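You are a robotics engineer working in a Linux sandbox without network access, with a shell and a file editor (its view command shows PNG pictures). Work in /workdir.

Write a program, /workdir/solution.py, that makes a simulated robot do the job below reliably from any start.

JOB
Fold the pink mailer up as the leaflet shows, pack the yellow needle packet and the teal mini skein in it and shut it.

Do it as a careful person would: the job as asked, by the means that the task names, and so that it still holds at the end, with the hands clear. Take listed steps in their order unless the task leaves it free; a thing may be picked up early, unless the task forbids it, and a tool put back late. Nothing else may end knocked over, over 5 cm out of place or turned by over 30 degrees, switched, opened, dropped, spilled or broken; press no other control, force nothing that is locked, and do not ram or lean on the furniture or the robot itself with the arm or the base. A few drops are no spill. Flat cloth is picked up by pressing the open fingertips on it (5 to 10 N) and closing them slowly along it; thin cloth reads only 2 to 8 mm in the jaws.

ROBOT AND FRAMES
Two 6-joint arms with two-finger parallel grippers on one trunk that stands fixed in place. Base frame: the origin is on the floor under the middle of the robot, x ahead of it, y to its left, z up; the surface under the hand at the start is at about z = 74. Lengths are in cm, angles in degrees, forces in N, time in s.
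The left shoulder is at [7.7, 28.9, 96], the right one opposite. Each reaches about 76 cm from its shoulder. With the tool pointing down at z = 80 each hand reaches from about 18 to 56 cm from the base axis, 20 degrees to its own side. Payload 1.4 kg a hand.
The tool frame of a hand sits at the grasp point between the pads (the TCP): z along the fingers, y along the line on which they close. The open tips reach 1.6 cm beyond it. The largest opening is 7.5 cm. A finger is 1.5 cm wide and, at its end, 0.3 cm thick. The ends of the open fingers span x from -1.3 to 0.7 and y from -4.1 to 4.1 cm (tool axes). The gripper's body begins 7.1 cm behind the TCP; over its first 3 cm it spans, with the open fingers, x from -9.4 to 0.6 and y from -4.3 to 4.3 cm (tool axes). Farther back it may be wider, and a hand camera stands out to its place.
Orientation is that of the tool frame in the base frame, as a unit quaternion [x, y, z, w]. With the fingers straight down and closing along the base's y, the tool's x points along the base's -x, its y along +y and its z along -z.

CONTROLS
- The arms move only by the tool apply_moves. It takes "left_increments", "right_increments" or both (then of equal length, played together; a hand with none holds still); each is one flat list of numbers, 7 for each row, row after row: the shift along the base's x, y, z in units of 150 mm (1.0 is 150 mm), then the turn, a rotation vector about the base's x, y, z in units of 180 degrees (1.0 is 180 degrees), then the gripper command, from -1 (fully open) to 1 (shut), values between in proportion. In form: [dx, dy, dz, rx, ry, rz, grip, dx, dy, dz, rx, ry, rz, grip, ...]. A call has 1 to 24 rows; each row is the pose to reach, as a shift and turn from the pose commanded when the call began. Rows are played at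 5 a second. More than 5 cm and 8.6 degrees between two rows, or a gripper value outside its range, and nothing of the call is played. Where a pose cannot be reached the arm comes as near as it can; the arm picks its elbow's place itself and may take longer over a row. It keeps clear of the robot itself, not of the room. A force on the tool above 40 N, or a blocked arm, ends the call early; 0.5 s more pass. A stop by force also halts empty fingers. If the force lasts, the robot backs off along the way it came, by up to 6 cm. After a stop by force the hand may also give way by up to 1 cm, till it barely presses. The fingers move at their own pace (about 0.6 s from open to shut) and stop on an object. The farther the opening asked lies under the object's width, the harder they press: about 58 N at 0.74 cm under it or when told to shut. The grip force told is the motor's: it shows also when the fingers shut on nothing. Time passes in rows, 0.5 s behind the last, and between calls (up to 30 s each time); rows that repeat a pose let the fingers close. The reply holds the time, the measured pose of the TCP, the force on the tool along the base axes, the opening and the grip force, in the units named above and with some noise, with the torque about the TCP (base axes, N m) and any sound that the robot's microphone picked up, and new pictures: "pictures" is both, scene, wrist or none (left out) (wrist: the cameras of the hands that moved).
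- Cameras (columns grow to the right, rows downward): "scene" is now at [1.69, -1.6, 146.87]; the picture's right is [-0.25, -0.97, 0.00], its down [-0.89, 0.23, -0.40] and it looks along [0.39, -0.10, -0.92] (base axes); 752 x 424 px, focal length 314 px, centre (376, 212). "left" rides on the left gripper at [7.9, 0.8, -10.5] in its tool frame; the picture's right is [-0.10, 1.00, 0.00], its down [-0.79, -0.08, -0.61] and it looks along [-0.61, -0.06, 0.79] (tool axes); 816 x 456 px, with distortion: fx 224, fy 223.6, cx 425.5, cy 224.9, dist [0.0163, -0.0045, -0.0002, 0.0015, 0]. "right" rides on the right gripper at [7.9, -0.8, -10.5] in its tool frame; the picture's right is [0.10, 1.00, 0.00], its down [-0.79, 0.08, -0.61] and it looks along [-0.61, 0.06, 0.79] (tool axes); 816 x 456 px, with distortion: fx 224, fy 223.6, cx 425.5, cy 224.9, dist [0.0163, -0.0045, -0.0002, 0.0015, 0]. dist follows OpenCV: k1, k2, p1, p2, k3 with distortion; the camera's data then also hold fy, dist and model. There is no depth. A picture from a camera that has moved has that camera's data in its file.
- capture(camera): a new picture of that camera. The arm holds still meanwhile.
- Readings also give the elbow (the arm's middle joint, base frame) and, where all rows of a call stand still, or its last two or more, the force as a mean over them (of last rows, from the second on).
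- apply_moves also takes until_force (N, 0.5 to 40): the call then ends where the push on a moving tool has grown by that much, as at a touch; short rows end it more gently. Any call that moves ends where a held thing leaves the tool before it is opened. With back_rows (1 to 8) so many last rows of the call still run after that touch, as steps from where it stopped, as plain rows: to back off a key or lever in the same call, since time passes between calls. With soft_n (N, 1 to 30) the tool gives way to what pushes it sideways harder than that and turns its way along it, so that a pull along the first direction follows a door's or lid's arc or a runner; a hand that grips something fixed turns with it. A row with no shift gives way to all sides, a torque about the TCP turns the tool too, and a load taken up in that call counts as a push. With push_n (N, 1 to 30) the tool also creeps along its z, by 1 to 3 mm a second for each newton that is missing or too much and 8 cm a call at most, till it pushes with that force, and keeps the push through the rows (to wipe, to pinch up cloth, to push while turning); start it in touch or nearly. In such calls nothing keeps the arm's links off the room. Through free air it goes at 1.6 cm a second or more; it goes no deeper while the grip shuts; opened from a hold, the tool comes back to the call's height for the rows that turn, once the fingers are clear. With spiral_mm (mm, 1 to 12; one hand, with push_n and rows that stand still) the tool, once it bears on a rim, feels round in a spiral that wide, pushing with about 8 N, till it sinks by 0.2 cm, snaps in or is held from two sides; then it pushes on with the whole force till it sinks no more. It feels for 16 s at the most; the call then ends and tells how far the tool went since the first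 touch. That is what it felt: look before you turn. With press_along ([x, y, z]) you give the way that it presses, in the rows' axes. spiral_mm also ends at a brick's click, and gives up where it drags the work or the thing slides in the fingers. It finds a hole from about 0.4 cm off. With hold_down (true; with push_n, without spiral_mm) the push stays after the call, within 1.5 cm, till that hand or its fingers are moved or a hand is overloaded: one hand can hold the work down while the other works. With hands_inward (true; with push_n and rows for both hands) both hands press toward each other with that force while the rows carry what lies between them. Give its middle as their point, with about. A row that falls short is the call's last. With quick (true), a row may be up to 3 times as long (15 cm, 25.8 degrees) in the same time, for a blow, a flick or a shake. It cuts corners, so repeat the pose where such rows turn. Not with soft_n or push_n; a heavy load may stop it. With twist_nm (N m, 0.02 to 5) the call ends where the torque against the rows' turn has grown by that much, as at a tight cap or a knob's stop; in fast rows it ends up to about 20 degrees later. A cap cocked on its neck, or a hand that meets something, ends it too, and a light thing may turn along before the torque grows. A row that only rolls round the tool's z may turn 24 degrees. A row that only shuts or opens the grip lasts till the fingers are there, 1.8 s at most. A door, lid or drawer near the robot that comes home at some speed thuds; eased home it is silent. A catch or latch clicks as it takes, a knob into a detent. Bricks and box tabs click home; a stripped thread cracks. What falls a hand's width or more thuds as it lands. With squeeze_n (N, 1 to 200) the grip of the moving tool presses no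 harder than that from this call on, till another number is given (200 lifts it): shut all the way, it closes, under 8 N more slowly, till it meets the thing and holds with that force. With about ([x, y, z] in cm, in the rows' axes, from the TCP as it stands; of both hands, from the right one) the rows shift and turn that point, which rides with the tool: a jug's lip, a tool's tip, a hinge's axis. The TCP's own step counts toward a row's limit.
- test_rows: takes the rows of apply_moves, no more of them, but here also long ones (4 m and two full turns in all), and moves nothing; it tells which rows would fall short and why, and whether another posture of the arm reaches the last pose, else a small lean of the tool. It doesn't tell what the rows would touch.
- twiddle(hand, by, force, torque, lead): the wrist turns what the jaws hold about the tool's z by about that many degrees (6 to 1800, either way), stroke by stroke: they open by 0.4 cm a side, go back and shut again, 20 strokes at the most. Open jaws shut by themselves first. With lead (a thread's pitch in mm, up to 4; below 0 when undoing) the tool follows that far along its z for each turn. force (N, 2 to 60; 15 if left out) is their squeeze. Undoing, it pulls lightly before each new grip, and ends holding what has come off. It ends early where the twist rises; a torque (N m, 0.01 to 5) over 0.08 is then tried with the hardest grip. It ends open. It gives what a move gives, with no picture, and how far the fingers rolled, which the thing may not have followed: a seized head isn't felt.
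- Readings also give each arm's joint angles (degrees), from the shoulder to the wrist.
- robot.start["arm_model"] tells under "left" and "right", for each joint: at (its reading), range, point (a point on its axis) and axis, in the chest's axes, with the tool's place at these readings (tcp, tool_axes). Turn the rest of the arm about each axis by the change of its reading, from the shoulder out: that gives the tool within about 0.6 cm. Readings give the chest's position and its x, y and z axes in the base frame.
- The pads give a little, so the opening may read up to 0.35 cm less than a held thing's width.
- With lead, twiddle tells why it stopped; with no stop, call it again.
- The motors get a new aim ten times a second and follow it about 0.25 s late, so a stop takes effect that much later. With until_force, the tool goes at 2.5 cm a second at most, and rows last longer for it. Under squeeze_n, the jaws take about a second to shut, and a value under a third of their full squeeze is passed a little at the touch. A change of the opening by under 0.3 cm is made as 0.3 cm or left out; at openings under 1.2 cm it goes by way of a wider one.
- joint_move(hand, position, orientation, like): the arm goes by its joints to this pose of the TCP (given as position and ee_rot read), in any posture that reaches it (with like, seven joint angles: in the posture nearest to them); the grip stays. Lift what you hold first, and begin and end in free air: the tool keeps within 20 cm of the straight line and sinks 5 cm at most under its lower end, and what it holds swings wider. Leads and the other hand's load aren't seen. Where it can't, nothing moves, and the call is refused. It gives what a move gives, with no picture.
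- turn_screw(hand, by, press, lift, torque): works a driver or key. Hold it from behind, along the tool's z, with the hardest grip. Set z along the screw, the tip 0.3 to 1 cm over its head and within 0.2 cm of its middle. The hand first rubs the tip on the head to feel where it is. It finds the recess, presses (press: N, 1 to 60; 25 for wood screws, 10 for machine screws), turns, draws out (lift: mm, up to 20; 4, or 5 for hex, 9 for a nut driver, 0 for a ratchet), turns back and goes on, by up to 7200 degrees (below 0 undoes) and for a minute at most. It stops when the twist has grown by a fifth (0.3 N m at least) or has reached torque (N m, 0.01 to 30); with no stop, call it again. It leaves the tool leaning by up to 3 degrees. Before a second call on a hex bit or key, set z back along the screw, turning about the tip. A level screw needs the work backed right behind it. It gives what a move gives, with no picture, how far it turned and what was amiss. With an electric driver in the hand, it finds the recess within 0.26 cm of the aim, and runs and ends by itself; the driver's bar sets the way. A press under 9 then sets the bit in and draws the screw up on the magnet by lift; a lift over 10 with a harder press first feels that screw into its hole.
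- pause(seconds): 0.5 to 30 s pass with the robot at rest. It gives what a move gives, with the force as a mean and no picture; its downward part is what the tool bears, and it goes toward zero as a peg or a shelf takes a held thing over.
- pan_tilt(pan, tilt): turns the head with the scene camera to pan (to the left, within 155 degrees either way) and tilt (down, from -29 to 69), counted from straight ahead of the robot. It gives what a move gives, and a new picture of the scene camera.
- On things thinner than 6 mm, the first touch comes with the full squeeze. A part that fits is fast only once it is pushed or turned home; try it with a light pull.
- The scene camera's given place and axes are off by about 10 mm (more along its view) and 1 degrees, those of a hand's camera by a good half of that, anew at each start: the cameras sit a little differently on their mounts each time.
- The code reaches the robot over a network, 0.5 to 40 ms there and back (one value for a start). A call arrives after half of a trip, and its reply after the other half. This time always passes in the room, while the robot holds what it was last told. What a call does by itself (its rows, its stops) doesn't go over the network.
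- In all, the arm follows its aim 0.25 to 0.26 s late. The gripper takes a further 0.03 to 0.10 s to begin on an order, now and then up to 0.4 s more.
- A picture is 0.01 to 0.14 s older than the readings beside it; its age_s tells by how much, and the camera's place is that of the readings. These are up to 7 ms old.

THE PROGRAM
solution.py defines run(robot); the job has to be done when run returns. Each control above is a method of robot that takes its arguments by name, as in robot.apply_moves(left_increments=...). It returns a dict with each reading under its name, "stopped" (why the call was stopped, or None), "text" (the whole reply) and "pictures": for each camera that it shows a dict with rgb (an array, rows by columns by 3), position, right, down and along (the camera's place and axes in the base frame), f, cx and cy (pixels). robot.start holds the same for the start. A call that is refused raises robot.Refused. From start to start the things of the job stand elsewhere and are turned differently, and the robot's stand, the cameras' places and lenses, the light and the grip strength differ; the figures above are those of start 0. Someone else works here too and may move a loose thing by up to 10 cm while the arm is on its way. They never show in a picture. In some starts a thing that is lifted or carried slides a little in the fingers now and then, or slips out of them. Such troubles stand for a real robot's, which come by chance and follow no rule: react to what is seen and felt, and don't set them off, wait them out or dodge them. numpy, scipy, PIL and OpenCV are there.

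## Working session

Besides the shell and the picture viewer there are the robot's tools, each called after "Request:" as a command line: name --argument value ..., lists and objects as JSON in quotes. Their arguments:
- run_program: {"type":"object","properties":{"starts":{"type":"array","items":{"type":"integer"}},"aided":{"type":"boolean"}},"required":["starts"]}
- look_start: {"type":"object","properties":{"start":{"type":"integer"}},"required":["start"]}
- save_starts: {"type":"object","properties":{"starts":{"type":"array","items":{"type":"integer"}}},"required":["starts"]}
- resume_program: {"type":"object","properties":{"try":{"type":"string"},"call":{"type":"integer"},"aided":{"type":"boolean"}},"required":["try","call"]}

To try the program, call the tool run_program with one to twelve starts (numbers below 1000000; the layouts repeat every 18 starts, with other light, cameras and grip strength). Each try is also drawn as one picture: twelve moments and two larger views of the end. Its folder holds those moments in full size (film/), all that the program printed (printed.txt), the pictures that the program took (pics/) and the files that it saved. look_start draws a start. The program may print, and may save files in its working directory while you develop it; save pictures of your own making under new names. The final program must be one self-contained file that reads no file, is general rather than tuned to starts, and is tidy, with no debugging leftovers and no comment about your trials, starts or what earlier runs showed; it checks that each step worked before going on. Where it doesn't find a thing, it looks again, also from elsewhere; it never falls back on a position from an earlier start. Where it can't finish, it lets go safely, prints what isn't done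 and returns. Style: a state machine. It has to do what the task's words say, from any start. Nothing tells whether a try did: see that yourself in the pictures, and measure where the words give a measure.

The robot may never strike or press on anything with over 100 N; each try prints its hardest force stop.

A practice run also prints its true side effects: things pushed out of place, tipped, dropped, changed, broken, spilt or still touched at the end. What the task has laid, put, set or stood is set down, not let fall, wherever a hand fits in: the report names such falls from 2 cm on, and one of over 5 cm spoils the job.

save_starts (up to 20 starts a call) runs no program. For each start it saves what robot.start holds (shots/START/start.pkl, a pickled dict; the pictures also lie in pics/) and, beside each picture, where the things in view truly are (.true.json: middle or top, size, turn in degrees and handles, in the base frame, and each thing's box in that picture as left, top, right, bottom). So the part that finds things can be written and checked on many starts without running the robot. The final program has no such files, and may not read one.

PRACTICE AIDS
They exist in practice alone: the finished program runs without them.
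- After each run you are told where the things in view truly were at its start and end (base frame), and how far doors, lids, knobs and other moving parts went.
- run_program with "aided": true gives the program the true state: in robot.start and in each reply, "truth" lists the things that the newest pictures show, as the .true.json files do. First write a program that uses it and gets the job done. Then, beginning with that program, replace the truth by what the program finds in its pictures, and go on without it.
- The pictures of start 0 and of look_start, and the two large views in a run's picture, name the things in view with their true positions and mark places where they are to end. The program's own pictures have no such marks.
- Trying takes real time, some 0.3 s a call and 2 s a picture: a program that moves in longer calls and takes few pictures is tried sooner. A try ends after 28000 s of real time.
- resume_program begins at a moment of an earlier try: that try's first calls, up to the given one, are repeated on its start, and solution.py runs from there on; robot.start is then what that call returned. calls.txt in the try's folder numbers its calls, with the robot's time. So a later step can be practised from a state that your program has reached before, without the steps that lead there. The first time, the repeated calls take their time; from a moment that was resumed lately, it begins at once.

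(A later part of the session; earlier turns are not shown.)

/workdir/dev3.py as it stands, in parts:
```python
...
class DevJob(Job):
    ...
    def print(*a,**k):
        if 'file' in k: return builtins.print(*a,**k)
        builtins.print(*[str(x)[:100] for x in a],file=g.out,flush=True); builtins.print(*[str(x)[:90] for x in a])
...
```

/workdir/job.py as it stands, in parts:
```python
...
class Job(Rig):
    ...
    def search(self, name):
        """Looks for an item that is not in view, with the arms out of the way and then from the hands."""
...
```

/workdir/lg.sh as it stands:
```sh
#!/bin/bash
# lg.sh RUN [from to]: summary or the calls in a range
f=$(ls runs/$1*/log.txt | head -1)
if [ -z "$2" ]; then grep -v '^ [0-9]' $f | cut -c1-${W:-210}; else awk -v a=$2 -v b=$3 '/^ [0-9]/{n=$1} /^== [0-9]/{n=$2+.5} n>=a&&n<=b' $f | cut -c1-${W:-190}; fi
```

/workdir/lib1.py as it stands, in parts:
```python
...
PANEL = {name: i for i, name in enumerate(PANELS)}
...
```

Request:
run_program --starts '[0,1,2,3]' --aided true

```text
start 0: the program ran to its end; ended at 915 s after 465 calls; force stops 0; side effects: none; picture: runs/064_start0/film.png
truly, at the start (base frame, cm): pink mailer middle [27.7, -2.9, 74.1], turned -114.0 degrees; yellow needle packet middle [43.3, -32.3, 74.8], turned 119.0 degrees; pink mailer inside top [28.0, -3.0, 74.3], turned -114.0 degrees; teal mini skein middle [28.7, 20.0, 75.7], turned -19.0 degrees; pink mailer left outer wall middle [32.8, 8.5, 74.1], turned to -0.0 degrees (shut 90.0, open 0.0); pink mailer left wall top middle [34.3, 11.7, 74.1], turned to -0.0 degrees (shut 90.0, open 0.0); pink mailer left inner wall middle [35.7, 14.8, 74.1], turned to -0.0 degrees (shut 90.0, open 0.0); pink mailer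 left front ear middle [24.3, 11.4, 74.1], turned to -0.0 degrees (shut 90.0, open 0.0); pink mailer left back ear middle [40.6, 4.0, 74.1], turned to 0.0 degrees (shut 90.0, open 0.0); pink mailer front wall middle [19.4, 0.9, 74.1], turned to 0.0 degrees (shut 90.0, open 0.0); pink mailer back wall middle [35.9, -6.6, 74.1], turned to -0.0 degrees (shut 90.0, open 0.0); pink mailer right back ear middle [31.0, -17.1, 74.1], turned to 0.0 degrees (shut 90.0, open 0.0); pink mailer left lid wing middle [48.4, -0.7, 74.1], turned to 0.0 degrees (shut 90.0, open 0.0); pink mailer right outer wall middle [22.5, -14.3, 74.1], turned to -0.0 degrees (shut 90.0, open 0.0); pink mailer right wall top middle [21.0, -17.4, 74.1], turned to 0.0 degrees (shut 90.0, open 0.0); pink mailer right inner wall middle [19.6, -20.6, 74.1], turned to 0.0 degrees (shut 90.0, open 0.0)
truly, at the end (base frame, cm): pink mailer right wall top middle [35.9, -9.1, 80.5], turned to 86.6 degrees (shut 90.0, open 0.0); pink mailer left wall top middle [36.3, 8.9, 80.5], turned to 87.8 degrees (shut 90.0, open 0.0); pink mailer right outer wall middle [35.9, -9.5, 77.3], turned to 89.6 degrees (shut 90.0, open 0.0); pink mailer right lid wing middle [36.0, -8.3, 77.9], turned to 89.4 degrees (shut 90.0, open 0.0); pink mailer right inner wall middle [35.9, -8.7, 77.4], turned to 92.8 degrees (shut 90.0, open 0.0); pink mailer left outer wall middle [36.3, 9.2, 77.3], turned to 89.6 degrees (shut 90.0, open 0.0); pink mailer left inner wall middle [36.3, 8.5, 77.4], turned to 91.5 degrees (shut 90.0, open 0.0); pink mailer left lid wing middle [36.4, 8.0, 77.9], turned to 92.8 degrees (shut 90.0, open 0.0); pink mailer lid middle [36.2, -0.1, 80.2], turned to 91.5 degrees (shut 90.0, open 0.0);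 pink mailer front wall middle [30.2, 0.0, 77.3], turned to 89.4 degrees (shut 90.0, open 0.0); pink mailer tuck flap middle [30.5, 0.0, 77.2], turned to 88.1 degrees (shut 90.0, open 0.0); mailer leaflet middle [72.1, -6.1, 87.3], turned -92.0 degrees
truly, parts that move: pink mailer left outer wall turns from 90 (shut) to 0 (open) degrees: -0 at the start, -0.8 to 90.4 on the way, 89.6 at the end; pink mailer left wall top turns from 90 (shut) to 0 (open) degrees: -0 at the start, -3.5 to 97.4 on the way, 87.8 at the end; pink mailer left inner wall turns from 90 (shut) to 0 (open) degrees: -0 at the start, -0 to 109.1 on the way, 91.5 at the end; pink mailer left front ear turns from 90 (shut) to 0 (open) degrees: -0 at the start, -13.7 to 142.9 on the way, 89.5 at the end; pink mailer left back ear turns from 90 (shut) to 0 (open) degrees: 0 at the start, -1.1 to 142.8 on the way, 89.5 at the end; pink mailer front wall turns from 90 (shut) to 0 (open) degrees: 0 at the start, 0 to 141.5 on the way, 89.4 at the end; pink mailer back wall turns from 90 (shut) to 0 (open) degrees: -0 at the start, -0.1 to 141 on the way, 90.8 at the end; pink mailer right back ear turns from 90 (shut) to 0 (open) degrees: 0 at the start, -8.9 to 149.2 on the way, 89.5 at the end
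Done: the mailer is folded, packed and shut.

start 1: the program ran to its end; ended at 939 s after 488 calls; force stops 1, the hardest at 45 N; side effects: none; picture: runs/064_start1/film.png
truly, at the start (base frame, cm): pink mailer middle [26.3, -0.5, 74.1], turned -117.0 degrees; yellow needle packet middle [25.5, -37.2, 74.8], turned 64.0 degrees; pink mailer inside top [26.7, -0.7, 74.3], turned -117.0 degrees; teal mini skein middle [29.9, 27.1, 75.7], turned -49.0 degrees; pink mailer left outer wall middle [32.0, 10.6, 74.1], turned to -0.0 degrees (shut 90.0, open 0.0); pink mailer left wall top middle [33.6, 13.7, 74.1], turned to 0.0 degrees (shut 90.0, open 0.0); pink mailer left inner wall middle [35.2, 16.8, 74.1], turned to 0.0 degrees (shut 90.0, open 0.0); pink mailer left front ear middle [23.7, 13.9, 74.1], turned to -0.0 degrees (shut 90.0, open 0.0); pink mailer left back ear middle [39.6, 5.8, 74.1], turned to 0.0 degrees (shut 90.0, open 0.0); pink mailer front wall middle [18.3, 3.6, 74.1], turned to 0.0 degrees (shut 90.0, open 0.0); pink mailer back wall middle [34.4, -4.6, 74.1], turned to -0.0 degrees (shut 90.0, open 0.0); pink mailer right back ear middle [29.0, -14.9, 74.1], turned to 0.0 degrees (shut 90.0, open 0.0); pink mailer right lid wing middle [37.6, -18.1, 74.1], turned to 0.0 degrees (shut 90.0, open 0.0); pink mailer right outer wall middle [20.6, -11.6, 74.1], turned to -0.0 degrees (shut 90.0, open 0.0); pink mailer left lid wing middle [47.2, 0.7, 74.1], turned to 0.0 degrees (shut 90.0, open 0.0); pink mailer right wall top middle [19.1, -14.7, 74.1], turned to 0.0 degrees (shut 90.0, open 0.0)
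truly, at the end (base frame, cm): pink mailer middle [44.4, 0.0, 74.1], turned -91.0 degrees; yellow needle packet middle [35.2, -36.7, 74.8], turned 0.0 degrees; pink mailer inside top [44.8, 0.0, 74.3], turned -91.0 degrees; teal mini skein middle [35.8, 36.6, 75.7], turned -2.0 degrees; pink mailer left wall top middle [44.6, 13.5, 79.3], turned to 33.7 degrees (shut 90.0, open 0.0); pink mailer left inner wall middle [44.5, 10.5, 80.4], turned to 82.2 degrees (shut 90.0, open 0.0); pink mailer right lid wing middle [49.7, -10.5, 86.3], turned to 15.3 degrees (shut 90.0, open 0.0); pink mailer left lid wing middle [50.7, 10.5, 86.3], turned to 0.0 degrees (shut 90.0, open 0.0); pink mailer right wall top middle [44.3, -9.0, 80.5], turned to 79.4 degrees (shut 90.0, open 0.0); pink mailer left outer wall middle [44.6, 11.4, 76.6], turned to 49.5 degrees (shut 90.0, open 0.0); pink mailer left front ear middle [41.3, 9.1, 77.1], turned to 89.9 degrees (shut 90.0, open 0.0); pink mailer right outer wall middle [44.3, -9.3, 77.3], turned to 89.7 degrees (shut 90.0, open 0.0); pink mailer right inner wall middle [44.3, -8.6, 77.5], turned to 99.8 degrees (shut 90.0, open 0.0); pink mailer left back ear middle [47.8, 9.0, 77.2], turned to 89.1 degrees (shut 90.0, open 0.0); pink mailer lid middle [50.5, -0.1, 86.2], turned to -0.9 degrees (shut 90.0, open 0.0); pink mailer front wall middle [38.5, 0.1, 77.3], turned to 90.4 degrees (shut 90.0, open 0.0)
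truly, parts that move: pink mailer left outer wall turns from 90 (shut) to 0 (open) degrees: -0 at the start, -1.5 to 90.5 on the way, 49.5 at the end; pink mailer left wall top turns from 90 (shut) to 0 (open) degrees: 0 at the start, -3.9 to 69.7 on the way, 33.7 at the end; pink mailer left inner wall turns from 90 (shut) to 0 (open) degrees: 0 at the start, 0 to 140.5 on the way, 82.2 at the end; pink mailer left front ear turns from 90 (shut) to 0 (open) degrees: -0 at the start, -11.4 to 143.7 on the way, 89.9 at the end; pink mailer left back ear turns from 90 (shut) to 0 (open) degrees: 0 at the start, -1.1 to 161.6 on the way, 89.1 at the end; pink mailer front wall turns from 90 (shut) to 0 (open) degrees: 0 at the start, 0 to 140.4 on the way, 90.4 at the end; pink mailer back wall turns from 90 (shut) to 0 (open) degrees: -0 at the start, -0.1 to 141 on the way, 89.4 at the end; pink mailer right back ear turns from 90 (shut) to 0 (open) degrees: 0 at the start, -9.7 to 142.6 on the way, 89.5 at the end
roll_side left was cut short: stopped in row 7 (left hand): the force on the tool passed its limit at 45 N (the readings

start 2: the program ran to its end; ended at 844 s after 442 calls; force stops 2, the hardest at 46 N; side effects: none; picture: runs/064_start2/film.png
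truly, at the start (base frame, cm): pink mailer middle [41.0, -11.4, 74.1], turned 11.0 degrees; yellow needle packet middle [42.4, -32.3, 74.8], turned 80.0 degrees; pink mailer inside top [40.9, -11.0, 74.3], turned 11.0 degrees; teal mini skein middle [51.5, 20.5, 75.7], turned -47.0 degrees; pink mailer left front ear middle [31.3, -22.4, 74.1], turned to -0.0 degrees (shut 90.0, open 0.0); pink mailer left outer wall middle [28.7, -13.8, 74.1], turned to -0.0 degrees (shut 90.0, open 0.0); pink mailer front wall middle [42.7, -20.3, 74.1], turned to 0.0 degrees (shut 90.0, open 0.0); pink mailer left wall top middle [25.3, -14.5, 74.1], turned to 0.0 degrees (shut 90.0, open 0.0); pink mailer left inner wall middle [21.9, -15.1, 74.1], turned to 0.0 degrees (shut 90.0, open 0.0); pink mailer left back ear middle [27.8, -4.9, 74.1], turned to 0.0 degrees (shut 90.0, open 0.0); pink mailer back wall middle [39.2, -2.5, 74.1], turned to -0.0 degrees (shut 90.0, open 0.0); pink mailer right front ear middle [54.1, -17.9, 74.1], turned to -0.0 degrees (shut 90.0, open 0.0); pink mailer right outer wall middle [53.2, -9.0, 74.1], turned to -0.0 degrees (shut 90.0, open 0.0); pink mailer tuck flap middle [35.9, 14.6, 74.1], turned to -0.0 degrees (shut 90.0, open 0.0); pink mailer left lid wing middle [27.1, 4.2, 74.1], turned to 0.0 degrees (shut 90.0, open 0.0); pink mailer right wall top middle [56.6, -8.3, 74.1], turned to 0.0 degrees (shut 90.0, open 0.0)
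truly, at the end (base frame, cm): pink mailer middle [44.7, 2.6, 74.1], turned -97.0 degrees; yellow needle packet middle [34.6, -36.7, 74.8], turned 180.0 degrees; pink mailer inside top [45.1, 2.5, 74.3], turned -97.0 degrees; teal mini skein middle [35.2, 36.5, 75.7], turned 4.0 degrees; pink mailer left inner wall middle [46.8, 20.8, 77.5], turned to 22.9 degrees (shut 90.0, open 0.0); pink mailer left front ear middle [42.4, 12.2, 77.2], turned to 82.5 degrees (shut 90.0, open 0.0); pink mailer left lid wing middle [52.1, 12.3, 86.3], turned to 0.1 degrees (shut 90.0, open 0.0); pink mailer right lid wing middle [49.1, -8.5, 86.3], turned to 13.5 degrees (shut 90.0, open 0.0); pink mailer left wall top middle [46.5, 18.3, 75.1], turned to 15.9 degrees (shut 90.0, open 0.0); pink mailer left outer wall middle [46.1, 14.9, 74.6], turned to 7.7 degrees (shut 90.0, open 0.0); pink mailer left back ear middle [49.1, 11.4, 77.2], turned to 83.4 degrees (shut 90.0, open 0.0); pink mailer right wall top middle [43.6, -6.4, 80.4], turned to 93.3 degrees (shut 90.0, open 0.0); pink mailer right outer wall middle [43.6, -6.7, 77.3], turned to 89.6 degrees (shut 90.0, open 0.0); pink mailer right inner wall middle [43.6, -6.0, 77.3], turned to 86.0 degrees (shut 90.0, open 0.0); pink mailer front wall middle [38.7, 3.2, 77.3], turned to 88.8 degrees (shut 90.0, open 0.0); pink mailer lid middle [50.8, 1.8, 86.2], turned to -0.1 degrees (shut 90.0, open 0.0)
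truly, parts that move: pink mailer left front ear turns from 90 (shut) to 0 (open) degrees: -0 at the start, -10 to 139.5 on the way, 82.5 at the end; pink mailer left outer wall turns from 90 (shut) to 0 (open) degrees: -0 at the start, -0.2 to 57.8 on the way, 7.7 at the end; pink mailer front wall turns from 90 (shut) to 0 (open) degrees: 0 at the start, 0 to 139.7 on the way, 88.8 at the end; pink mailer left wall top turns from 90 (shut) to 0 (open) degrees: 0 at the start, -1.8 to 46.3 on the way, 15.9 at the end; pink mailer left inner wall turns from 90 (shut) to 0 (open) degrees: 0 at the start, 0 to 54.4 on the way, 22.9 at the end; pink mailer left back ear turns from 90 (shut) to 0 (open) degrees: 0 at the start, -1.1 to 141.2 on the way, 83.4 at the end; pink mailer back wall turns from 90 (shut) to 0 (open) degrees: -0 at the start, -0.1 to 140.5 on the way, 88.5 at the end; pink mailer right front ear turns from 90 (shut) to 0 (open) degrees: -0 at the start, -10 to 139.1 on the way, 89.5 at the end
roll_side left was cut short: stopped in row 16 (right hand): the arm was blocked; the commanded pose is now the measure
roll_side left was cut short: stopped in row 3 (left hand): the force on the tool passed its limit at 41 N (the readings
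roll_side left was cut short: stopped in row 15 (right hand): the force on the tool passed its limit at 46 N (the readin

start 3: the program ran to its end; ended at 277 s after 174 calls; force stops 0; side effects: none; picture: runs/064_start3/film.png
truly, at the start (base frame, cm): pink mailer middle [33.8, 5.9, 74.1], turned -65.0 degrees; yellow needle packet middle [36.6, -28.6, 74.8], turned 156.0 degrees; pink mailer inside top [34.2, 6.1, 74.3], turned -65.0 degrees; teal mini skein middle [24.3, 29.6, 75.7], turned 22.0 degrees; pink mailer right front ear middle [30.7, -8.4, 74.1], turned to -0.0 degrees (shut 90.0, open 0.0); pink mailer left outer wall middle [28.5, 17.2, 74.1], turned to -0.0 degrees (shut 90.0, open 0.0); pink mailer left wall top middle [27.0, 20.4, 74.1], turned to 0.0 degrees (shut 90.0, open 0.0); pink mailer right wall top middle [40.6, -8.6, 74.1], turned to 0.0 degrees (shut 90.0, open 0.0); pink mailer right outer wall middle [39.1, -5.4, 74.1], turned to -0.0 degrees (shut 90.0, open 0.0); pink mailer left back ear middle [36.9, 20.2, 74.1], turned to 0.0 degrees (shut 90.0, open 0.0); pink mailer right inner wall middle [42.0, -11.7, 74.1], turned to 0.0 degrees (shut 90.0, open 0.0); pink mailer left inner wall middle [25.5, 23.5, 74.1], turned to 0.0 degrees (shut 90.0, open 0.0); pink mailer left front ear middle [20.8, 12.6, 74.1], turned to -0.0 degrees (shut 90.0, open 0.0); pink mailer front wall middle [25.6, 2.1, 74.1], turned to 0.0 degrees (shut 90.0, open 0.0); pink mailer back wall middle [42.0, 9.7, 74.1], turned to -0.0 degrees (shut 90.0, open 0.0); pink mailer left lid wing middle [45.6, 23.1, 74.1], turned to 0.0 degrees (shut 90.0, open 0.0)
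truly, at the end (base frame, cm): pink mailer middle [34.5, -0.1, 74.2], turned -89.0 degrees; yellow needle packet middle [34.5, -36.7, 74.8], turned -180.0 degrees; pink mailer inside top [34.9, -0.1, 74.3], turned -89.0 degrees; teal mini skein middle [35.7, 37.2, 75.7], turned 3.0 degrees; pink mailer left inner wall middle [34.4, 19.3, 74.2], turned to 0.0 degrees (shut 90.0, open 0.0); pink mailer right inner wall middle [34.7, -19.6, 74.2], turned to 0.1 degrees (shut 90.0, open 0.0); pink mailer left wall top middle [34.4, 15.8, 74.2], turned to 0.1 degrees (shut 90.0, open 0.0); pink mailer right wall top middle [34.7, -16.1, 74.2], turned to 0.1 degrees (shut 90.0, open 0.0); pink mailer right front ear middle [25.7, -11.8, 74.2], turned to 0.0 degrees (shut 90.0, open 0.0); pink mailer right outer wall middle [34.6, -12.6, 74.2], turned to 0.1 degrees (shut 90.0, open 0.0); pink mailer left outer wall middle [34.4, 12.4, 74.2], turned to 0.0 degrees (shut 90.0, open 0.0); pink mailer left front ear middle [25.5, 11.4, 74.2], turned to 0.0 degrees (shut 90.0, open 0.0); pink mailer left back ear middle [43.3, 11.5, 74.6], turned to 0.1 degrees (shut 90.0, open 0.0); pink mailer right back ear middle [43.5, -11.7, 74.6], turned to 0.3 degrees (shut 90.0, open 0.0); pink mailer front wall middle [25.5, -0.2, 74.2], turned to 0.0 degrees (shut 90.0, open 0.0); pink mailer right lid wing middle [52.2, -9.6, 77.9], turned to 52.5 degrees (shut 90.0, open 0.0)
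truly, parts that move: pink mailer right front ear turns from 90 (shut) to 0 (open) degrees: -0 at the start, -0 to -0 on the way, 0 at the end; pink mailer left outer wall turns from 90 (shut) to 0 (open) degrees: -0 at the start, -0 to 0.1 on the way, 0 at the end; pink mailer left wall top turns from 90 (shut) to 0 (open) degrees: 0 at the start, 0 to 0.1 on the way, 0.1 at the end; pink mailer right wall top turns from 90 (shut) to 0 (open) degrees: 0 at the start, -0.2 to 0.2 on the way, 0.1 at the end; pink mailer right outer wall turns from 90 (shut) to 0 (open) degrees: -0 at the start, -0 to 0.1 on the way, 0.1 at the end; pink mailer left back ear turns from 90 (shut) to 0 (open) degrees: 0 at the start, 0 to 0.1 on the way, 0.1 at the end; pink mailer right inner wall turns from 90 (shut) to 0 (open) degrees: 0 at the start, 0 to 0.2 on the way, 0.1 at the end; pink mailer left inner wall turns from 90 (shut) to 0 (open) degrees: 0 at the start, 0 to 0 on the way, 0 at the end
lift_back was cut short: the right arm cannot reach [ 53. -17.  82.]
lift_back was cut short: the right arm cannot reach [ 53. -17.  82.]
```

```bash
cd /workdir; ls runs | tail -4
```

```text
064_start0
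064_start1
064_start2
064_start3
```

```bash
cd /workdir; cat > sm.sh <<'E'
#!/bin/bash
# sm.sh RUN...: compact summary of runs
for d in $(for r in "$@"; do ls -d runs/$r*; done); do echo "#### $d"; grep -v '^ [0-9]' $d/log.txt | grep -v '^ glance' | sed -E 's/ t=[0-9]+//; s/\[ +/[/g; s/ +/ /g; s/ review err/ ~/' | awk '/^ ~/{printf "%s",$0; next}{printf "\n%s",$0}' | sed -E 's/^== //' | cut -c1-${W:-200}; echo; done
E
chmod +x sm.sh; ./sm.sh 064_start0 064_start3
```

```text
#### runs/064_start0

0 explore [27.7 -2.9 -114. ]  ~[0.6 0. 0. ] skein[0.7 -0.1 -11. ]
9 calibrate [27.7 -2.9 -114. ] 
 calibrate err[0.4 0.1 -0.3] 
 offsets [-0.4 0.3 0.2 -1.3 -1.1 -1.7 -0.3 -0.3 0.6 0.2 -0.5 4.6] flat 33.0 near 21.5 ~[0.4 0.1 -0.4] 
55 park skein [27.7 -2.9 -114. ]  ~[0.3 0.1 -0.4] 
71 search packet [27.7 -2.9 -114. ]  ~[0.4 0.1 -0.4] packet[-0. 0.7 -1. ]
82 park packet [27.7 -2.9 -114. ]  ~[0.3 0.1 -0.4] packet[1. 0. -1.]
98 align [27.7 -2.9 -114. ]  ~[0.4 0.1 -0.5] packet[1.2 0.8 6. ]
111 lift_back [32.6 -0.1 -91. ]  ~[0.4 0.2 0.3] RW=12/16 packet[0.5 0.8 -2. ]
136 set_back [32.7 -0.2 -91. ] back=42 RW=16 ~[0.4 0.2 -0.1] back=81/84 packet[0.8 0.1 -1. ]
153 raise_front [45.5 0.4 -90. ] front=1 back=84 RFE=1 RT=1 RW=15 LBE=-1 ~[0.4 0.2 -0.4] packet[0.9 0.1 -1. ]
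182 fold_ears right [45.9 0.1 -88. ] front=84 back=76 RT=1 RW=15 LBE=-1
 BAD ~[0.4 0.1 -0.4] RFE=2/83 RBE=91/89
204 fold_ears left [45.9 0.1 -88. ] front=76 back=70 lid=-1 RFE=83 RBE=89 RW=15 LBE=-1 ~[0.5 0.1 -0.4] RBE=91/89 LBE=89/85
226 square_up [45.9 0.1 -88. ] front=75 back=72 lid=-1 RFE=83 RBE=89 RW=15 LFE=85 LBE=85
 BAD ~[0.5 0.1 0. ] back=81/92 RBE=91/89 LBE=88/85
238 roll_side right [46. 0.2 -88. ] front=85 back=92 lid=-1 RFE=83 RBE=89 RW=14 LFE=85 LBE=85 ~[0.5 0.1 -0.3] LBE=87/85 packet[0.8 0.1 1. ]
287 roll_side left [46.8 0.1 -87. ] front=88 back=87 lid=-2 RW=14 LFE=85 LBE=85 ~[0.5 0.1 0.2] RT=90/87 RI=90/92 LT=90/88 packet[0.8 0.1 1. ]
325 bend_flap [47. -0.3 -72. ] front=89 back=89 lid=-1 flap=-1 RW=14 ~[0.6 0.2 0.3] front=88/90 lid=-7/-9 RT=90/87 RI=90/92 LT=90/88 packet[1.4 0. -1. ]
349 bend_wing right [35.9 0. -91. ] front=90 back=91 lid=-9 flap=64 RW=14 ~[0.6 0.2 0.1] front=88/90 RT=90/87 RI=90/92 RW=92/90 LT=90/88 skein[1.2 0.1 0. ] packet[0.7 0.8 -1. ]
372 bend_wing left [35.8 -0.1 -91. ] front=90 back=89 lid=-11 flap=63 RW=90 ~[0.5 0.1 -0.3] front=88/90 RT=90/87 RI=90/93 LT=90/88 skein[1.2 -0.3 -5. ]
395 pack skein [35.7 0.1 -90. ] front=90 back=89 lid=-5 flap=63 RW=90 LW=93
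 BAD ~[0.5 0.1 -0.4] front=88/90 RT=90/87 RI=90/93 LT=90/88 LW=94/86 packet[1.6 0.1 -1. ] skein[0.9 0.1 0. ]
411 bend_wing left [35.9 0.1 -90. ] front=90 back=89 lid=-4 flap=61 RW=90 LW=86 ~[0.5 0.2 0.5] front=88/90 RT=90/87 RI=90/93 LT=90/88 packet[0.9 0.5 3. ] skein[0.9 0.1 -1. ]
434 pack packet [35.8 0.1 -91. ] front=90 back=89 lid=-5 flap=61 RW=90 LW=93 ~[0.6 0.1 0.1] front=88/90 RT=90/87 RI=90/93 LT=90/88 skein[1.1 0.1 4. ] packet[1.8 0.1 0. ]
450 shut [36. 0.2 -90. ] front=90 back=89 lid=-5 flap=60 RW=90 LW=93 ~[0.6 0.1 -0.5] RT=90/87 RI=90/93 LT=90/88 skein[1. 0.2 5. ] packet[1.9 0.5 2. ]
Done: the mailer is folded, packed and shut.
end 465 [36.1 -0.1 -91. ] base=0 front=89 back=91 lid=92 flap=88 RFE=90 RBE=90 RO=90 RT=87 RI=93 RW=89 LFE=90 LBE=90 LO=90 LT=88 LI=92 LW=93 cpu=19

#### runs/064_start3

0 explore [33.8 5.9 -65. ]  ~[-0.3 0.2 0.8] 
9 calibrate [33.8 5.9 -65. ] 
 calibrate err[-0. -0.3 0.6] 
 offsets [-0.8 -0. 0.5 -0. -1.3 -2.3 0.1 -1.6 1.3 -3.7 -1.8 1.6] flat 34.0 near 19.0 ~[-0.1 -0.3 0.4] packet[0.4 -0.4 9. ]
55 park skein [33.8 5.9 -65. ]  ~[-0.1 -0.3 0.4] skein[0.3 0.1 13. ]
71 park packet [33.8 5.9 -65. ]  ~[-0.1 -0.2 0.5] 
87 align [33.8 5.9 -65. ]  ~[-0.1 -0.3 0.2] skein[0.8 -0.9 -11. ]
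100 align [33.7 1.2 -85. ]  ~[-0. -0.3 0.6] skein[-0.2 -0.8 -16. ] packet[0.8 0.1 15. ]
113 lift_back [34.1 0.5 -90. ]  ~[-0. -0.3 0.7] packet[0.8 0.1 15. ]
138 lift_back [34.4 0.2 -90. ] back=8 RW=26
lift_back was cut short: the right arm cannot reach [53. -17. 82.] ~[-0.1 -0.3 0.8] packet[0.8 0.3 16. ]
156 lift_back [34.5 0.1 -90. ] back=8 RW=31
lift_back was cut short: the right arm cannot reach [53. -17. 82.] ~[-0. -0.4 -0.2] RW=55/52 packet[0.9 0.2 18. ]
end 174 [34.5 -0.1 -89. ] base=0 front=0 back=9 lid=0 flap=0 RFE=0 RBE=0 RO=0 RT=0 RI=0 RW=52 LFE=0 LBE=0 LO=0 LT=0 LI=0 LW=0 cpu=10
```

```bash
cd /workdir; ./sm.sh 064_start1 064_start2
```

```text
#### runs/064_start1

0 explore [26.3 -0.5 -117. ]  ~[-0.6 -0.3 0.3] skein[-1. -0.3 -1. ]
9 calibrate [26.3 -0.5 -117. ] 
 calibrate err[-0.2 -0.1 0.5] 
 offsets [0.5 -0. 0.3 -4.3 2.8 -2.2 0. 0.3 0.3 -2.1 -0.5 -3.6] flat 30.5 near 18.0 ~[-0.3 -0.1 0.6] 
55 park skein [26.3 -0.5 -117. ]  ~[-0.3 -0.2 0.6] skein[-0.8 0.4 2. ]
71 park packet [26.3 -0.5 -117. ]  ~[-0.3 -0.2 0.6] skein[-0.8 0.4 2. ] packet[-1.2 0.1 15. ]
87 align [26.3 -0.5 -117. ]  ~[-0.4 -0.1 0.1] skein[-0.8 0.4 2. ] packet[-1.2 0.1 15. ]
100 lift_back [31.2 0.1 -90. ]  ~[-0.3 -0.1 0.5] skein[-0.8 0.4 2. ] packet[-1.2 0.1 15. ]
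125 set_back [31.3 0. -90. ] back=44 RW=16 ~[-0.3 -0. 0.4] back=82/84
142 raise_front [45.1 0.2 -90. ] front=1 back=84 RFE=1 RT=1 RW=16 LBE=-1 ~[-0.3 0.1 0.1] 
171 fold_ears right [45.4 -0.2 -88. ] front=84 back=76 RT=1 RW=16 LBE=-1 ~[-0.3 -0. 0.1] RBE=88/85
193 fold_ears left [45.4 -0.2 -88. ] front=75 back=72 lid=-1 RFE=85 RBE=85 RT=1 RW=16 LBE=-1 ~[-0.3 0. 0.1] front=72/74 RBE=87/84 LBE=89/84
215 square_up [45.5 -0.2 -88. ] front=74 back=72 lid=-1 RFE=85 RBE=84 RW=16 LFE=85 LBE=84
 BAD ~[-0.3 -0. 1. ] back=81/92 RBE=88/84 LBE=88/84
227 roll_side right [45.7 -0.1 -88. ] front=84 back=92 lid=-1 RFE=85 RBE=84 RW=16 LFE=85 LBE=84 ~[-0.2 -0. 0.2] RT=90/81 RI=90/98 LBE=87/83
275 roll_side left [46.2 0. -87. ] front=88 back=87 lid=-2 RT=81 RI=98 RW=16 LFE=84 LBE=83 ~[-0.2 -0. 0.4] front=89/91 RT=90/80 RI=90/99 LFE=85/80 LBE=87/84 LT=4/-1 LI=6/12
358 shift 44.5 [47.9 -0.3 -81. ] front=91 back=90 lid=-2 RT=80 RI=99 RW=15 LFE=80 LBE=84 LT=-1 LI=12 ~[-0.3 -0. 0.8] front=88/90 RT=90/80 RI=90/99 LFE=85/80 LBE=86/84 LT=4/-1 LI=6/12
373 roll_side left [44.5 0. -91. ] front=90 back=90 RT=80 RI=99 RW=15 LFE=80 LBE=84 LT=-1 LI=12
 BAD ~[-0.1 -0.1 0.1] front=88/90 RT=90/80 RI=90/99 LFE=85/87 LT=72/38 LI=45/80
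446 roll_side left [44.6 -0.2 -82. ] front=90 back=87 lid=-1 RT=80 RI=99 RW=15 LFE=87 LBE=84 LO=51 LT=38 LI=80
roll_side left was cut short: stopped in row 7 (left hand): the force on the tool passed its limit at 45 N (the readings are from 
 BAD ~[-0.2 -0. 0.5] front=88/91 RT=90/80 RI=90/100 LFE=85/90 LBE=86/89 LO=49/52 LT=64/32 LI=46/82
473 shift 44.5 [47.4 -3.6 -77. ] front=91 back=89 lid=-2 RT=80 RI=100 RW=15 LFE=90 LBE=89 LO=52 LT=32 LI=82 ~[-0.2 -0. 1. ] front=88/90 RT=90/79 RI=90/100 LFE=85/90 LBE=86/89
end 488 [44.4 0. -91. ] base=0 front=90 back=89 lid=-1 flap=-1 RFE=90 RBE=90 RO=90 RT=79 RI=100 RW=15 LFE=90 LBE=89 LO=50 LT=34 LI=82 LW=0 cpu=18

#### runs/064_start2

0 explore [41. -11.4 11. ]  ~[-0. 0.6 1.4] packet[0.5 0.5 10. ]
9 calibrate [41. -11.4 11. ] 
 calibrate err[0. 0.2 0.4] 
 offsets [-1. 1. 0.1 0.3 -1.8 0.6 0.4 0.1 -0.1 0.3 0.5 0.1] flat 34.0 near 17.5 ~[0.1 0.2 0.6] packet[0.2 0.4 10. ]
55 search skein [41. -11.4 11. ]  ~[0.2 0.2 0.6] packet[0.6 -0.3 10. ] skein[-0.9 -1.3 -5. ]
66 park skein [41. -11.4 11. ]  ~[0.1 0.2 0.6] packet[0.2 0.1 10. ]
82 park packet [41. -11.4 11. ]  ~[0.2 0.2 0.6] packet[0.8 0.1 0. ]
98 align [41. -11.4 11. ]  ~[0.1 0.1 0.6] packet[0.8 0.1 0. ]
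111 align [39. -7.7 -13. ]  ~[0.1 0.1 0.5] packet[0.8 0.1 0. ]
124 align [35.9 -4.2 -38. ]  ~[0.1 0.2 0.3] packet[0.9 0.1 -5. ]
137 align [34.2 -1.7 -71. ]  ~[0.1 0.2 0.1] skein[0.5 -0.4 -10. ] packet[0.8 0.1 7. ]
150 align [33.9 -0.4 -85. ]  ~[0.1 0.2 -0.1] 
163 lift_back [34.1 -0.2 -88. ]  ~[0.1 0.2 -0.1] skein[0.2 -0.4 -11. ] packet[1.4 0.5 0. ]
188 set_back [34.3 -0.1 -87. ] back=43 RW=18 ~[0.1 0.3 0.8] back=81/84 packet[0.8 0.2 0. ]
205 raise_front [45.6 0.5 -91. ] front=1 back=84 RFE=1 RT=1 RW=18 LBE=-1 ~[0.1 0.2 0.1] 
234 raise_front [46.2 0.4 -89. ] front=10 back=76 RFE=1 RW=18 LBE=-1 ~[0.2 0.2 0.1] 
263 fold_ears right [46.5 0.3 -88. ] front=83 back=76 RW=18 LBE=-1 ~[0.1 0.3 0.2] front=78/75 RBE=92/87 packet[0.7 0.2 0. ]
285 fold_ears left [46.6 0.2 -88. ] front=75 back=70 lid=-1 RFE=82 RBE=87 RW=18 LBE=-1 ~[0.1 0.2 0.1] front=77/74 lid=1/-2 RBE=92/87 LFE=85/83 LBE=89/84 packet[0.7 0.2 0. ]
307 square_up [46.6 0.3 -88. ] front=74 back=72 lid=-2 RFE=82 RBE=87 RW=18 LFE=83 LBE=84
 BAD ~[0.2 0.3 0. ] back=80/92 RBE=92/87 LFE=85/83 LBE=88/84 packet[0.7 0.2 0. ]
319 roll_side right [47. 0.7 -86. ] front=84 back=92 lid=-1 RFE=82 RBE=87 RW=14 LFE=83 LBE=84 ~[0.2 0.2 0.5] RT=90/84 RI=90/96 LBE=88/84 packet[0.7 0.2 0. ]
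357 roll_side left [47.9 0.8 -90. ] front=88 back=87 lid=-2 RT=84 RI=96 RW=15 LFE=82 LBE=84
roll_side left was cut short: stopped in row 16 (right hand): the arm was blocked; the commanded pose is now the measured one ~[0.1 0.2 0.1] RT=90/84 RI=90/96 LBE=87/84 LT=5/-1 LI=5/14 packet[0.7 0.2 
378 roll_side left [48. 1.8 -89. ] front=88 back=88 RT=84 RI=96 RW=15 LFE=83 LBE=84 LT=-1 LI=14
roll_side left was cut short: stopped in row 3 (left hand): the force on the tool passed its limit at 41 N (the readings are from  ~[0.2 0.2 0.3] RT=90/83 RI=90/96 LBE=87/84 LI=30/28 packet[0.7 0.2 0.
406 shift 44.5 [50.1 1.5 -91. ] front=88 back=88 lid=-2 RT=83 RI=96 RW=15 LFE=83 LBE=84 LO=26 LT=21 LI=28 ~[0.2 0.2 0.7] RT=90/83 RI=90/96 LBE=87/84 LI=30/28
421 roll_side left [44.8 -0.5 -92. ] front=89 back=88 lid=-1 RT=83 RI=96 RW=15 LFE=83 LBE=84 LO=25 LT=22 LI=28
 BAD glance err[0.2 0. 1.3] RT=90/83 RI=90/96 LBE=87/84 LO=25/18 LI=30/27
roll_side left was cut short: stopped in row 15 (right hand): the force on the tool passed its limit at 46 N (the readings are fro ~[0.2 0.1 0.9] RT=90/93 RI=90/86 LBE=86/83 LT=22/16 LI=16/23 packet[0
end 442 [44.7 2.6 -97. ] base=0 front=89 back=88 lid=-0 flap=0 RFE=90 RBE=90 RO=90 RT=93 RI=86 RW=14 LFE=82 LBE=83 LO=8 LT=16 LI=23 LW=0 cpu=19
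```

```bash
cd /workdir; ./lg.sh 064_start3 113 133 | grep -v withdraw; ./lg.sh 064_start2 163 183| grep -v withdraw; ./lg.sh 064_start2 205 228| grep -v withdraw
```

```text
== 113 lift_back [ 34.1   0.5 -90. ]  t=129
 114 pinch_up:11 R[7.3 18.4 2.3] e[-0. -0.6 -0.4] f[0 0 0] w7.5 
 glance err[ 0.1 -0.2 0.6] 
 117 pinch_up:13 R[7.5 18.7 0.4] e[0.2 -0.3 0.2] f[0 -5 17] w7.4 
 118 pinch_up:14 R[8. 18.2 -0.4] e[0.7 -0.8 -0.6] f[2 -4 27] w6.2 [34.3 0.2 -90. ] 
 119 pinch_up:15 R[7.6 18.7 0.1] e[0.3 -0.3 -0.1] f[0 -3 25] w5.8 RW=36 
 120 pinch_up:16 RW=33 
 121 pinch_up:18 R[8.9 18.9 1. ] e[1.6 -0.1 0.8] f[0 2 9] w7.4 RW=16 
 122 pinch_up:19 R[7.7 19.1 4.4] e[0.4 0.1 0.2] f[-3 4 0] w7.5 
 123 lift_back:14 R[17.3 19. 3.5] e[0.3 0.5 -0.5] f[0 -1 0] w7.5 
 124 hold_base:3 L[-0.4 -0.2 1.9] e[-0.4 -0.2 -0.1] f[-1 0 0] w0.0 
 125 hold_base:5 L[-0.5 -0.4 0.1] e[-0.5 -0.4 -0.1] f[-2 -6 29] w0.0 
 126 feel_table:2 R[15.5 18.3 0.2] e[-0. -0.2 -0.4] f[0 -3 2] w7.5 
 127 lift_back:17 R[11.4 18.3 0.3] e[0.2 -0.2 -0.1] f[2 3 0] w7.5 
 128 lift_back:18 R[10.6 3.7 12.4] e[-0.4 -1. -0.5] f[-1 2 -1] w7.5 back=8 
 129 lift_back:19 
 130 lift_back:20 R[17.9 15.7 8.5] e[-0.1 0.2 -0.2] f[-2 -3 1] w7.5 RW=26 
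== 163 lift_back [ 34.1  -0.2 -88. ]  t=188
 164 pinch_up:11 R[7.6 18.5 2.5] e[0.3 -0.5 -0.2] f[1 1 0] w7.5 
 glance err[ 0.2 0.3 -0.1] 
 167 pinch_up:13 R[7.7 18.6 0.3] e[0.4 -0.4 0.1] f[0 -4 19] w7.5 
 168 pinch_up:14 R[7.9 18.1 -0.3] e[0.6 -0.9 -0.5] f[2 -2 26] w5.9 [34.2 -0.4 -89. ] 
 169 pinch_up:15 R[8. 18.4 -0.1] e[0.7 -0.6 -0.3] f[0 0 22] w5.0 RW=32 
 170 pinch_up:16 
 171 pinch_up:18 R[8.7 18.8 0.9] e[1.4 -0.2 0.7] f[0 0 10] w7.4 [34.3 -0.3 -88. ] RW=10 
 172 pinch_up:19 R[7.4 19.4 4.2] e[0.1 0.4 -0. ] f[0 0 -2] w7.5 [34.3 -0.1 -87. ] RW=12 
 173 lift_back:14 R[17.3 19.1 3.5] e[0.3 0.6 -0.5] f[0 -1 1] w7.5 
 174 hold_base:3 L[-0. 0.2 2. ] e[-0. 0.2 0. ] f[-1 -1 1] w0.0 
 175 hold_base:5 L[-0.6 -0.4 0.2] e[-0.6 -0.4 -0. ] f[-2 -7 31] w0.0 
 176 feel_table:2 R[15.6 18.6 0.1] e[0.1 0.1 -0.5] f[1 2 3] w7.5 
 177 lift_back:17 R[11.3 18.3 0.2] e[0.1 -0.2 -0. ] f[3 3 1] w7.5 
 178 lift_back:18 R[11.2 4.8 12.5] e[0.2 0.1 -0.4] f[2 2 -1] w7.5 back=87 lid=5 RW=36 right hand out of reach, approached as far as the arm can: row 17 (row
 179 lift_back:19 
 180 lift_back:20 R[18. 16.2 8.5] e[0. 0.6 -0.2] f[0 0 1] w7.5 back=43 lid=1 RW=18 
== 205 raise_front [ 45.6   0.5 -91. ] front=1 back=84 RFE=1 RT=1 RW=18 LBE=-1 t=293
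 206 raise_front:19 R[10. -7.4 10.2] e[-0. 0.6 0.2] f[1 -2 0] w7.5 
 207 pinch_up:11 R[6.3 -5. 2.4] e[0.3 0.2 -0.3] f[0 0 1] w7.5 back=82 
 glance err[0. 0.4 0.8] 
 210 pinch_up:13 R[6.3 -4.9 0.2] e[0.3 0.3 0. ] f[5 -4 20] w7.5 
 211 pinch_up:14 R[6.9 -5.6 -0.4] e[0.9 -0.5 -0.6] f[0 -1 25] w7.1 
 212 pinch_up:15 R[6.7 -5.4 -0.1] e[0.7 -0.3 -0.3] f[-1 1 20] w5.8 front=6 back=80 
 213 pinch_up:16 [45.2 0.4 -92. ] back=78 
 214 pinch_up:18 R[6.4 -6.2 0.6] e[0.4 -1. 0.4] f[2 -2 3] w7.5 [45.5 0.5 -91. ] 
 215 pinch_up:19 R[5.5 -4.3 4.2] e[-0.5 0.9 -0. ] f[0 0 -1] w7.5 [45.9 0.6 -90. ] 
 216 raise_front:21 R[6.2 -12.9 4. ] e[0.2 -0. -0.6] f[0 0 1] w2.2 
 217 hold_base:3 L[3. 2.2 2. ] e[0. 0.2 -0. ] f[-1 -1 1] w0.0 
 218 hold_base:5 L[2.8 1.5 0.4] e[-0.2 -0.5 0.2] f[-4 -3 19] w0.0 back=76 
 219 feel_table:2 R[6.3 -12.6 0.3] e[0.3 0.3 -0.4] f[0 0 0] w2.2 
 220 raise_front:24 R[6.1 -12.5 0.4] e[0.1 0.4 -0.1] f[1 -1 0] w2.2 
 221 raise_front:25 L[2.9 1.5 0.4] e[-0.1 -0.5 0.2] f[-4 -1 18] w0.0 R[5.9 -11.7 0.4] e[-0.1 0.2 -0.1] f[3 -8 1] w2.2 front=3 
 222 raise_front:26 L[3. 1.6 0.4] e[-0. -0.4 0.2] f[-4 0 18] w0.0 R[6.4 -1.4 4.5] e[0.4 0.8 0.8] f[0 -2 3] w1.3 [46.2 0.4 -89. ] front=10 
 223 raise_front:26 L[3. 1.6 0.4] e[-0. -0.4 0.2] f[-4 -1 17] w0.0 R[6.5 -1.3 3.4] e[0.5 0.9 -0.3] f[1 0 0] w1.3 
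 224 raise_front:27 
 225 raise_front:28 L[3. 1.7 0.4] e[-0. -0.3 0.2] f[-3 -2 19] w0.0 R[5.6 -8.2 4.8] e[-0.4 0.7 0. ] f[1 0 1] w2.2 
 226 raise_front:29 R[5.9 -9. 7.9] e[-0.1 0.9 0.2] f[0 1 -1] w2.2 
```

```bash
cd /workdir; cat > t2.py <<'E'
import sys; from pp import *
for name in sys.argv[1:]:
    r=Run(name); print(name); 
    txt={int(l.split()[0]):l for l in open(r.dir+'/log.txt') if l[0]==' ' and l[1].isdigit()}
    for e in r.log:
        if e['tag'] in('pinch_up:13','pinch_up:14','pinch_up:15','pinch_up:19'):
            h=e['rows'][-1][0]; p,R,w=e['hands'][h]; o,F=e['frame']; st=e['state']
            k={'lift_back':['right wing'],'raise_front':['front']}.get(st[0]) or [h+' top',h+' inner']
            ang=sum(e['ang'][PANEL[q]] for q in k)
            if e['tag'][-2:]=='19': print(' set %.0f'%ang); continue
            T=[F.T@(p+R@np.array([.55 if st[0]!='raise_front' else .55,s*w/2,1.6])-o) for s in(1,-1)]
            i=1 if st[0]=='raise_front' else 0; T.sort(key=lambda t:abs(t[i])); f=re.search(r'f\[(.*?)\]',txt[e['n']])[1].split()[-1]
            if e['tag'][-2:]=='13': print(st[0][:5],h[0],end='')
            print(' | A %.1f %.2f B %.1f %.2f f%s'%(abs(T[0][i]),T[0][2],abs(T[1][i]),T[1][2],f),end=(' ang %.0f'%ang if e['tag'][-2:]=='15' else ''))
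E
python3 t2.py 064_start0 064_start1 064_start2 064_start3
```

```text
064_start0
lift_ r | A 7.7 0.07 B 15.2 -0.18 f19 | A 8.1 -0.56 B 14.2 -0.68 f26 | A 7.8 -0.01 B 12.9 2.73 f23 ang 36 set 11
raise r | A 5.0 0.05 B 12.5 -0.11 f24 | A 5.5 -0.39 B 12.8 -0.32 f26 | A 5.2 0.03 B 11.3 2.77 f24 ang 31 set 11
roll_ r | A 16.2 0.06 B 23.6 -0.25 f24 | A 16.7 -0.52 B 23.2 -0.68 f26 | A 16.7 0.05 B 21.8 3.26 f20 ang 35 set 13
roll_ l | A 16.3 -0.12 B 23.8 -0.31 f29 | A 16.6 -0.65 B 23.2 -0.75 f29 | A 16.2 0.03 B 21.7 3.47 f26 ang 37 set 12
064_start1
lift_ r | A 7.8 0.04 B 15.2 -0.17 f20 | A 8.2 -0.50 B 14.2 -0.61 f27 | A 8.6 0.16 B 13.0 2.70 f21 ang 34 set 11
raise r | A 5.7 0.06 B 13.1 -0.16 f23 | A 6.4 -0.56 B 13.0 -0.58 f26 | A 6.1 -0.03 B 11.6 2.39 f25 ang 28 set 10
roll_ r | A 16.2 -0.06 B 23.6 -0.29 f26 | A 16.6 -0.57 B 23.2 -0.68 f27 | A 16.4 0.01 B 21.8 3.47 f26 ang 37 set 12
roll_ l | A 16.3 -0.05 B 23.8 -0.28 f20 | A 16.6 -0.49 B 23.2 -0.55 f27 | A 16.4 -0.06 B 21.9 3.37 f24 ang 36 set 10
roll_ l | A 16.3 -0.05 B 23.8 -0.26 f23 | A 16.7 -0.48 B 23.1 -0.55 f26 | A 16.7 0.06 B 21.7 3.25 f18 ang 47 set 23
roll_ l | A 16.4 -0.06 B 23.9 -0.22 f28 | A 17.4 -0.63 B 23.5 -0.52 f26 | A 16.8 -0.07 B 19.4 1.35 f8 ang 118 set 118
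064_start2
lift_ r | A 7.9 0.04 B 15.3 -0.16 f19 | A 8.2 -0.52 B 14.1 -0.63 f26 | A 8.6 0.06 B 13.0 2.54 f22 ang 32 set 12
raise r | A 5.0 0.02 B 12.5 -0.15 f20 | A 5.7 -0.57 B 12.7 -0.47 f25 | A 6.0 -0.02 B 11.3 2.46 f20 ang 6 set 6
raise r | A 4.9 -0.02 B 12.4 -0.20 f20 | A 5.9 -0.60 B 12.7 -0.50 f25 | A 6.1 0.02 B 11.4 2.50 f22 ang 37 set 17
roll_ r | A 16.4 -0.06 B 23.8 -0.31 f24 | A 16.8 -0.53 B 23.2 -0.64 f26 | A 16.7 0.00 B 21.8 3.16 f23 ang 34 set 15
roll_ l | A 16.3 0.02 B 23.8 -0.21 f22 | A 16.7 -0.45 B 23.0 -0.58 f26 | A 16.4 0.10 B 21.6 3.31 f25 ang 35 set 12
roll_ l | A 16.3 -0.00 B 23.8 -0.22 f24 | A 16.6 -0.44 B 22.9 -0.57 f26 | A 16.5 0.08 B 21.6 3.20 f24 ang 48 set 24
roll_ l | A 16.0 0.00 B 23.5 -0.27 f26 | A 16.6 -0.38 B 22.3 -0.56 f25 | A 16.4 0.13 B 19.0 1.52 f17 ang 95 set 50
064_start3
lift_ r | A 7.7 0.15 B 15.1 -0.09 f17 | A 8.1 -0.55 B 14.4 -0.67 f27 | A 7.9 0.04 B 13.0 2.83 f25 ang 36 set 16
lift_ r | A 7.9 0.08 B 15.3 -0.15 f20 | A 8.1 -0.45 B 14.0 -0.58 f28 | A 8.2 0.11 B 12.2 2.22 f22 ang 58 set 31
lift_ r | A 7.7 0.05 B 15.2 -0.17 f21 | A 8.0 -0.41 B 13.9 -0.55 f26 | A 7.9 0.13 B 10.5 1.36 f18 ang 91 set 52
```

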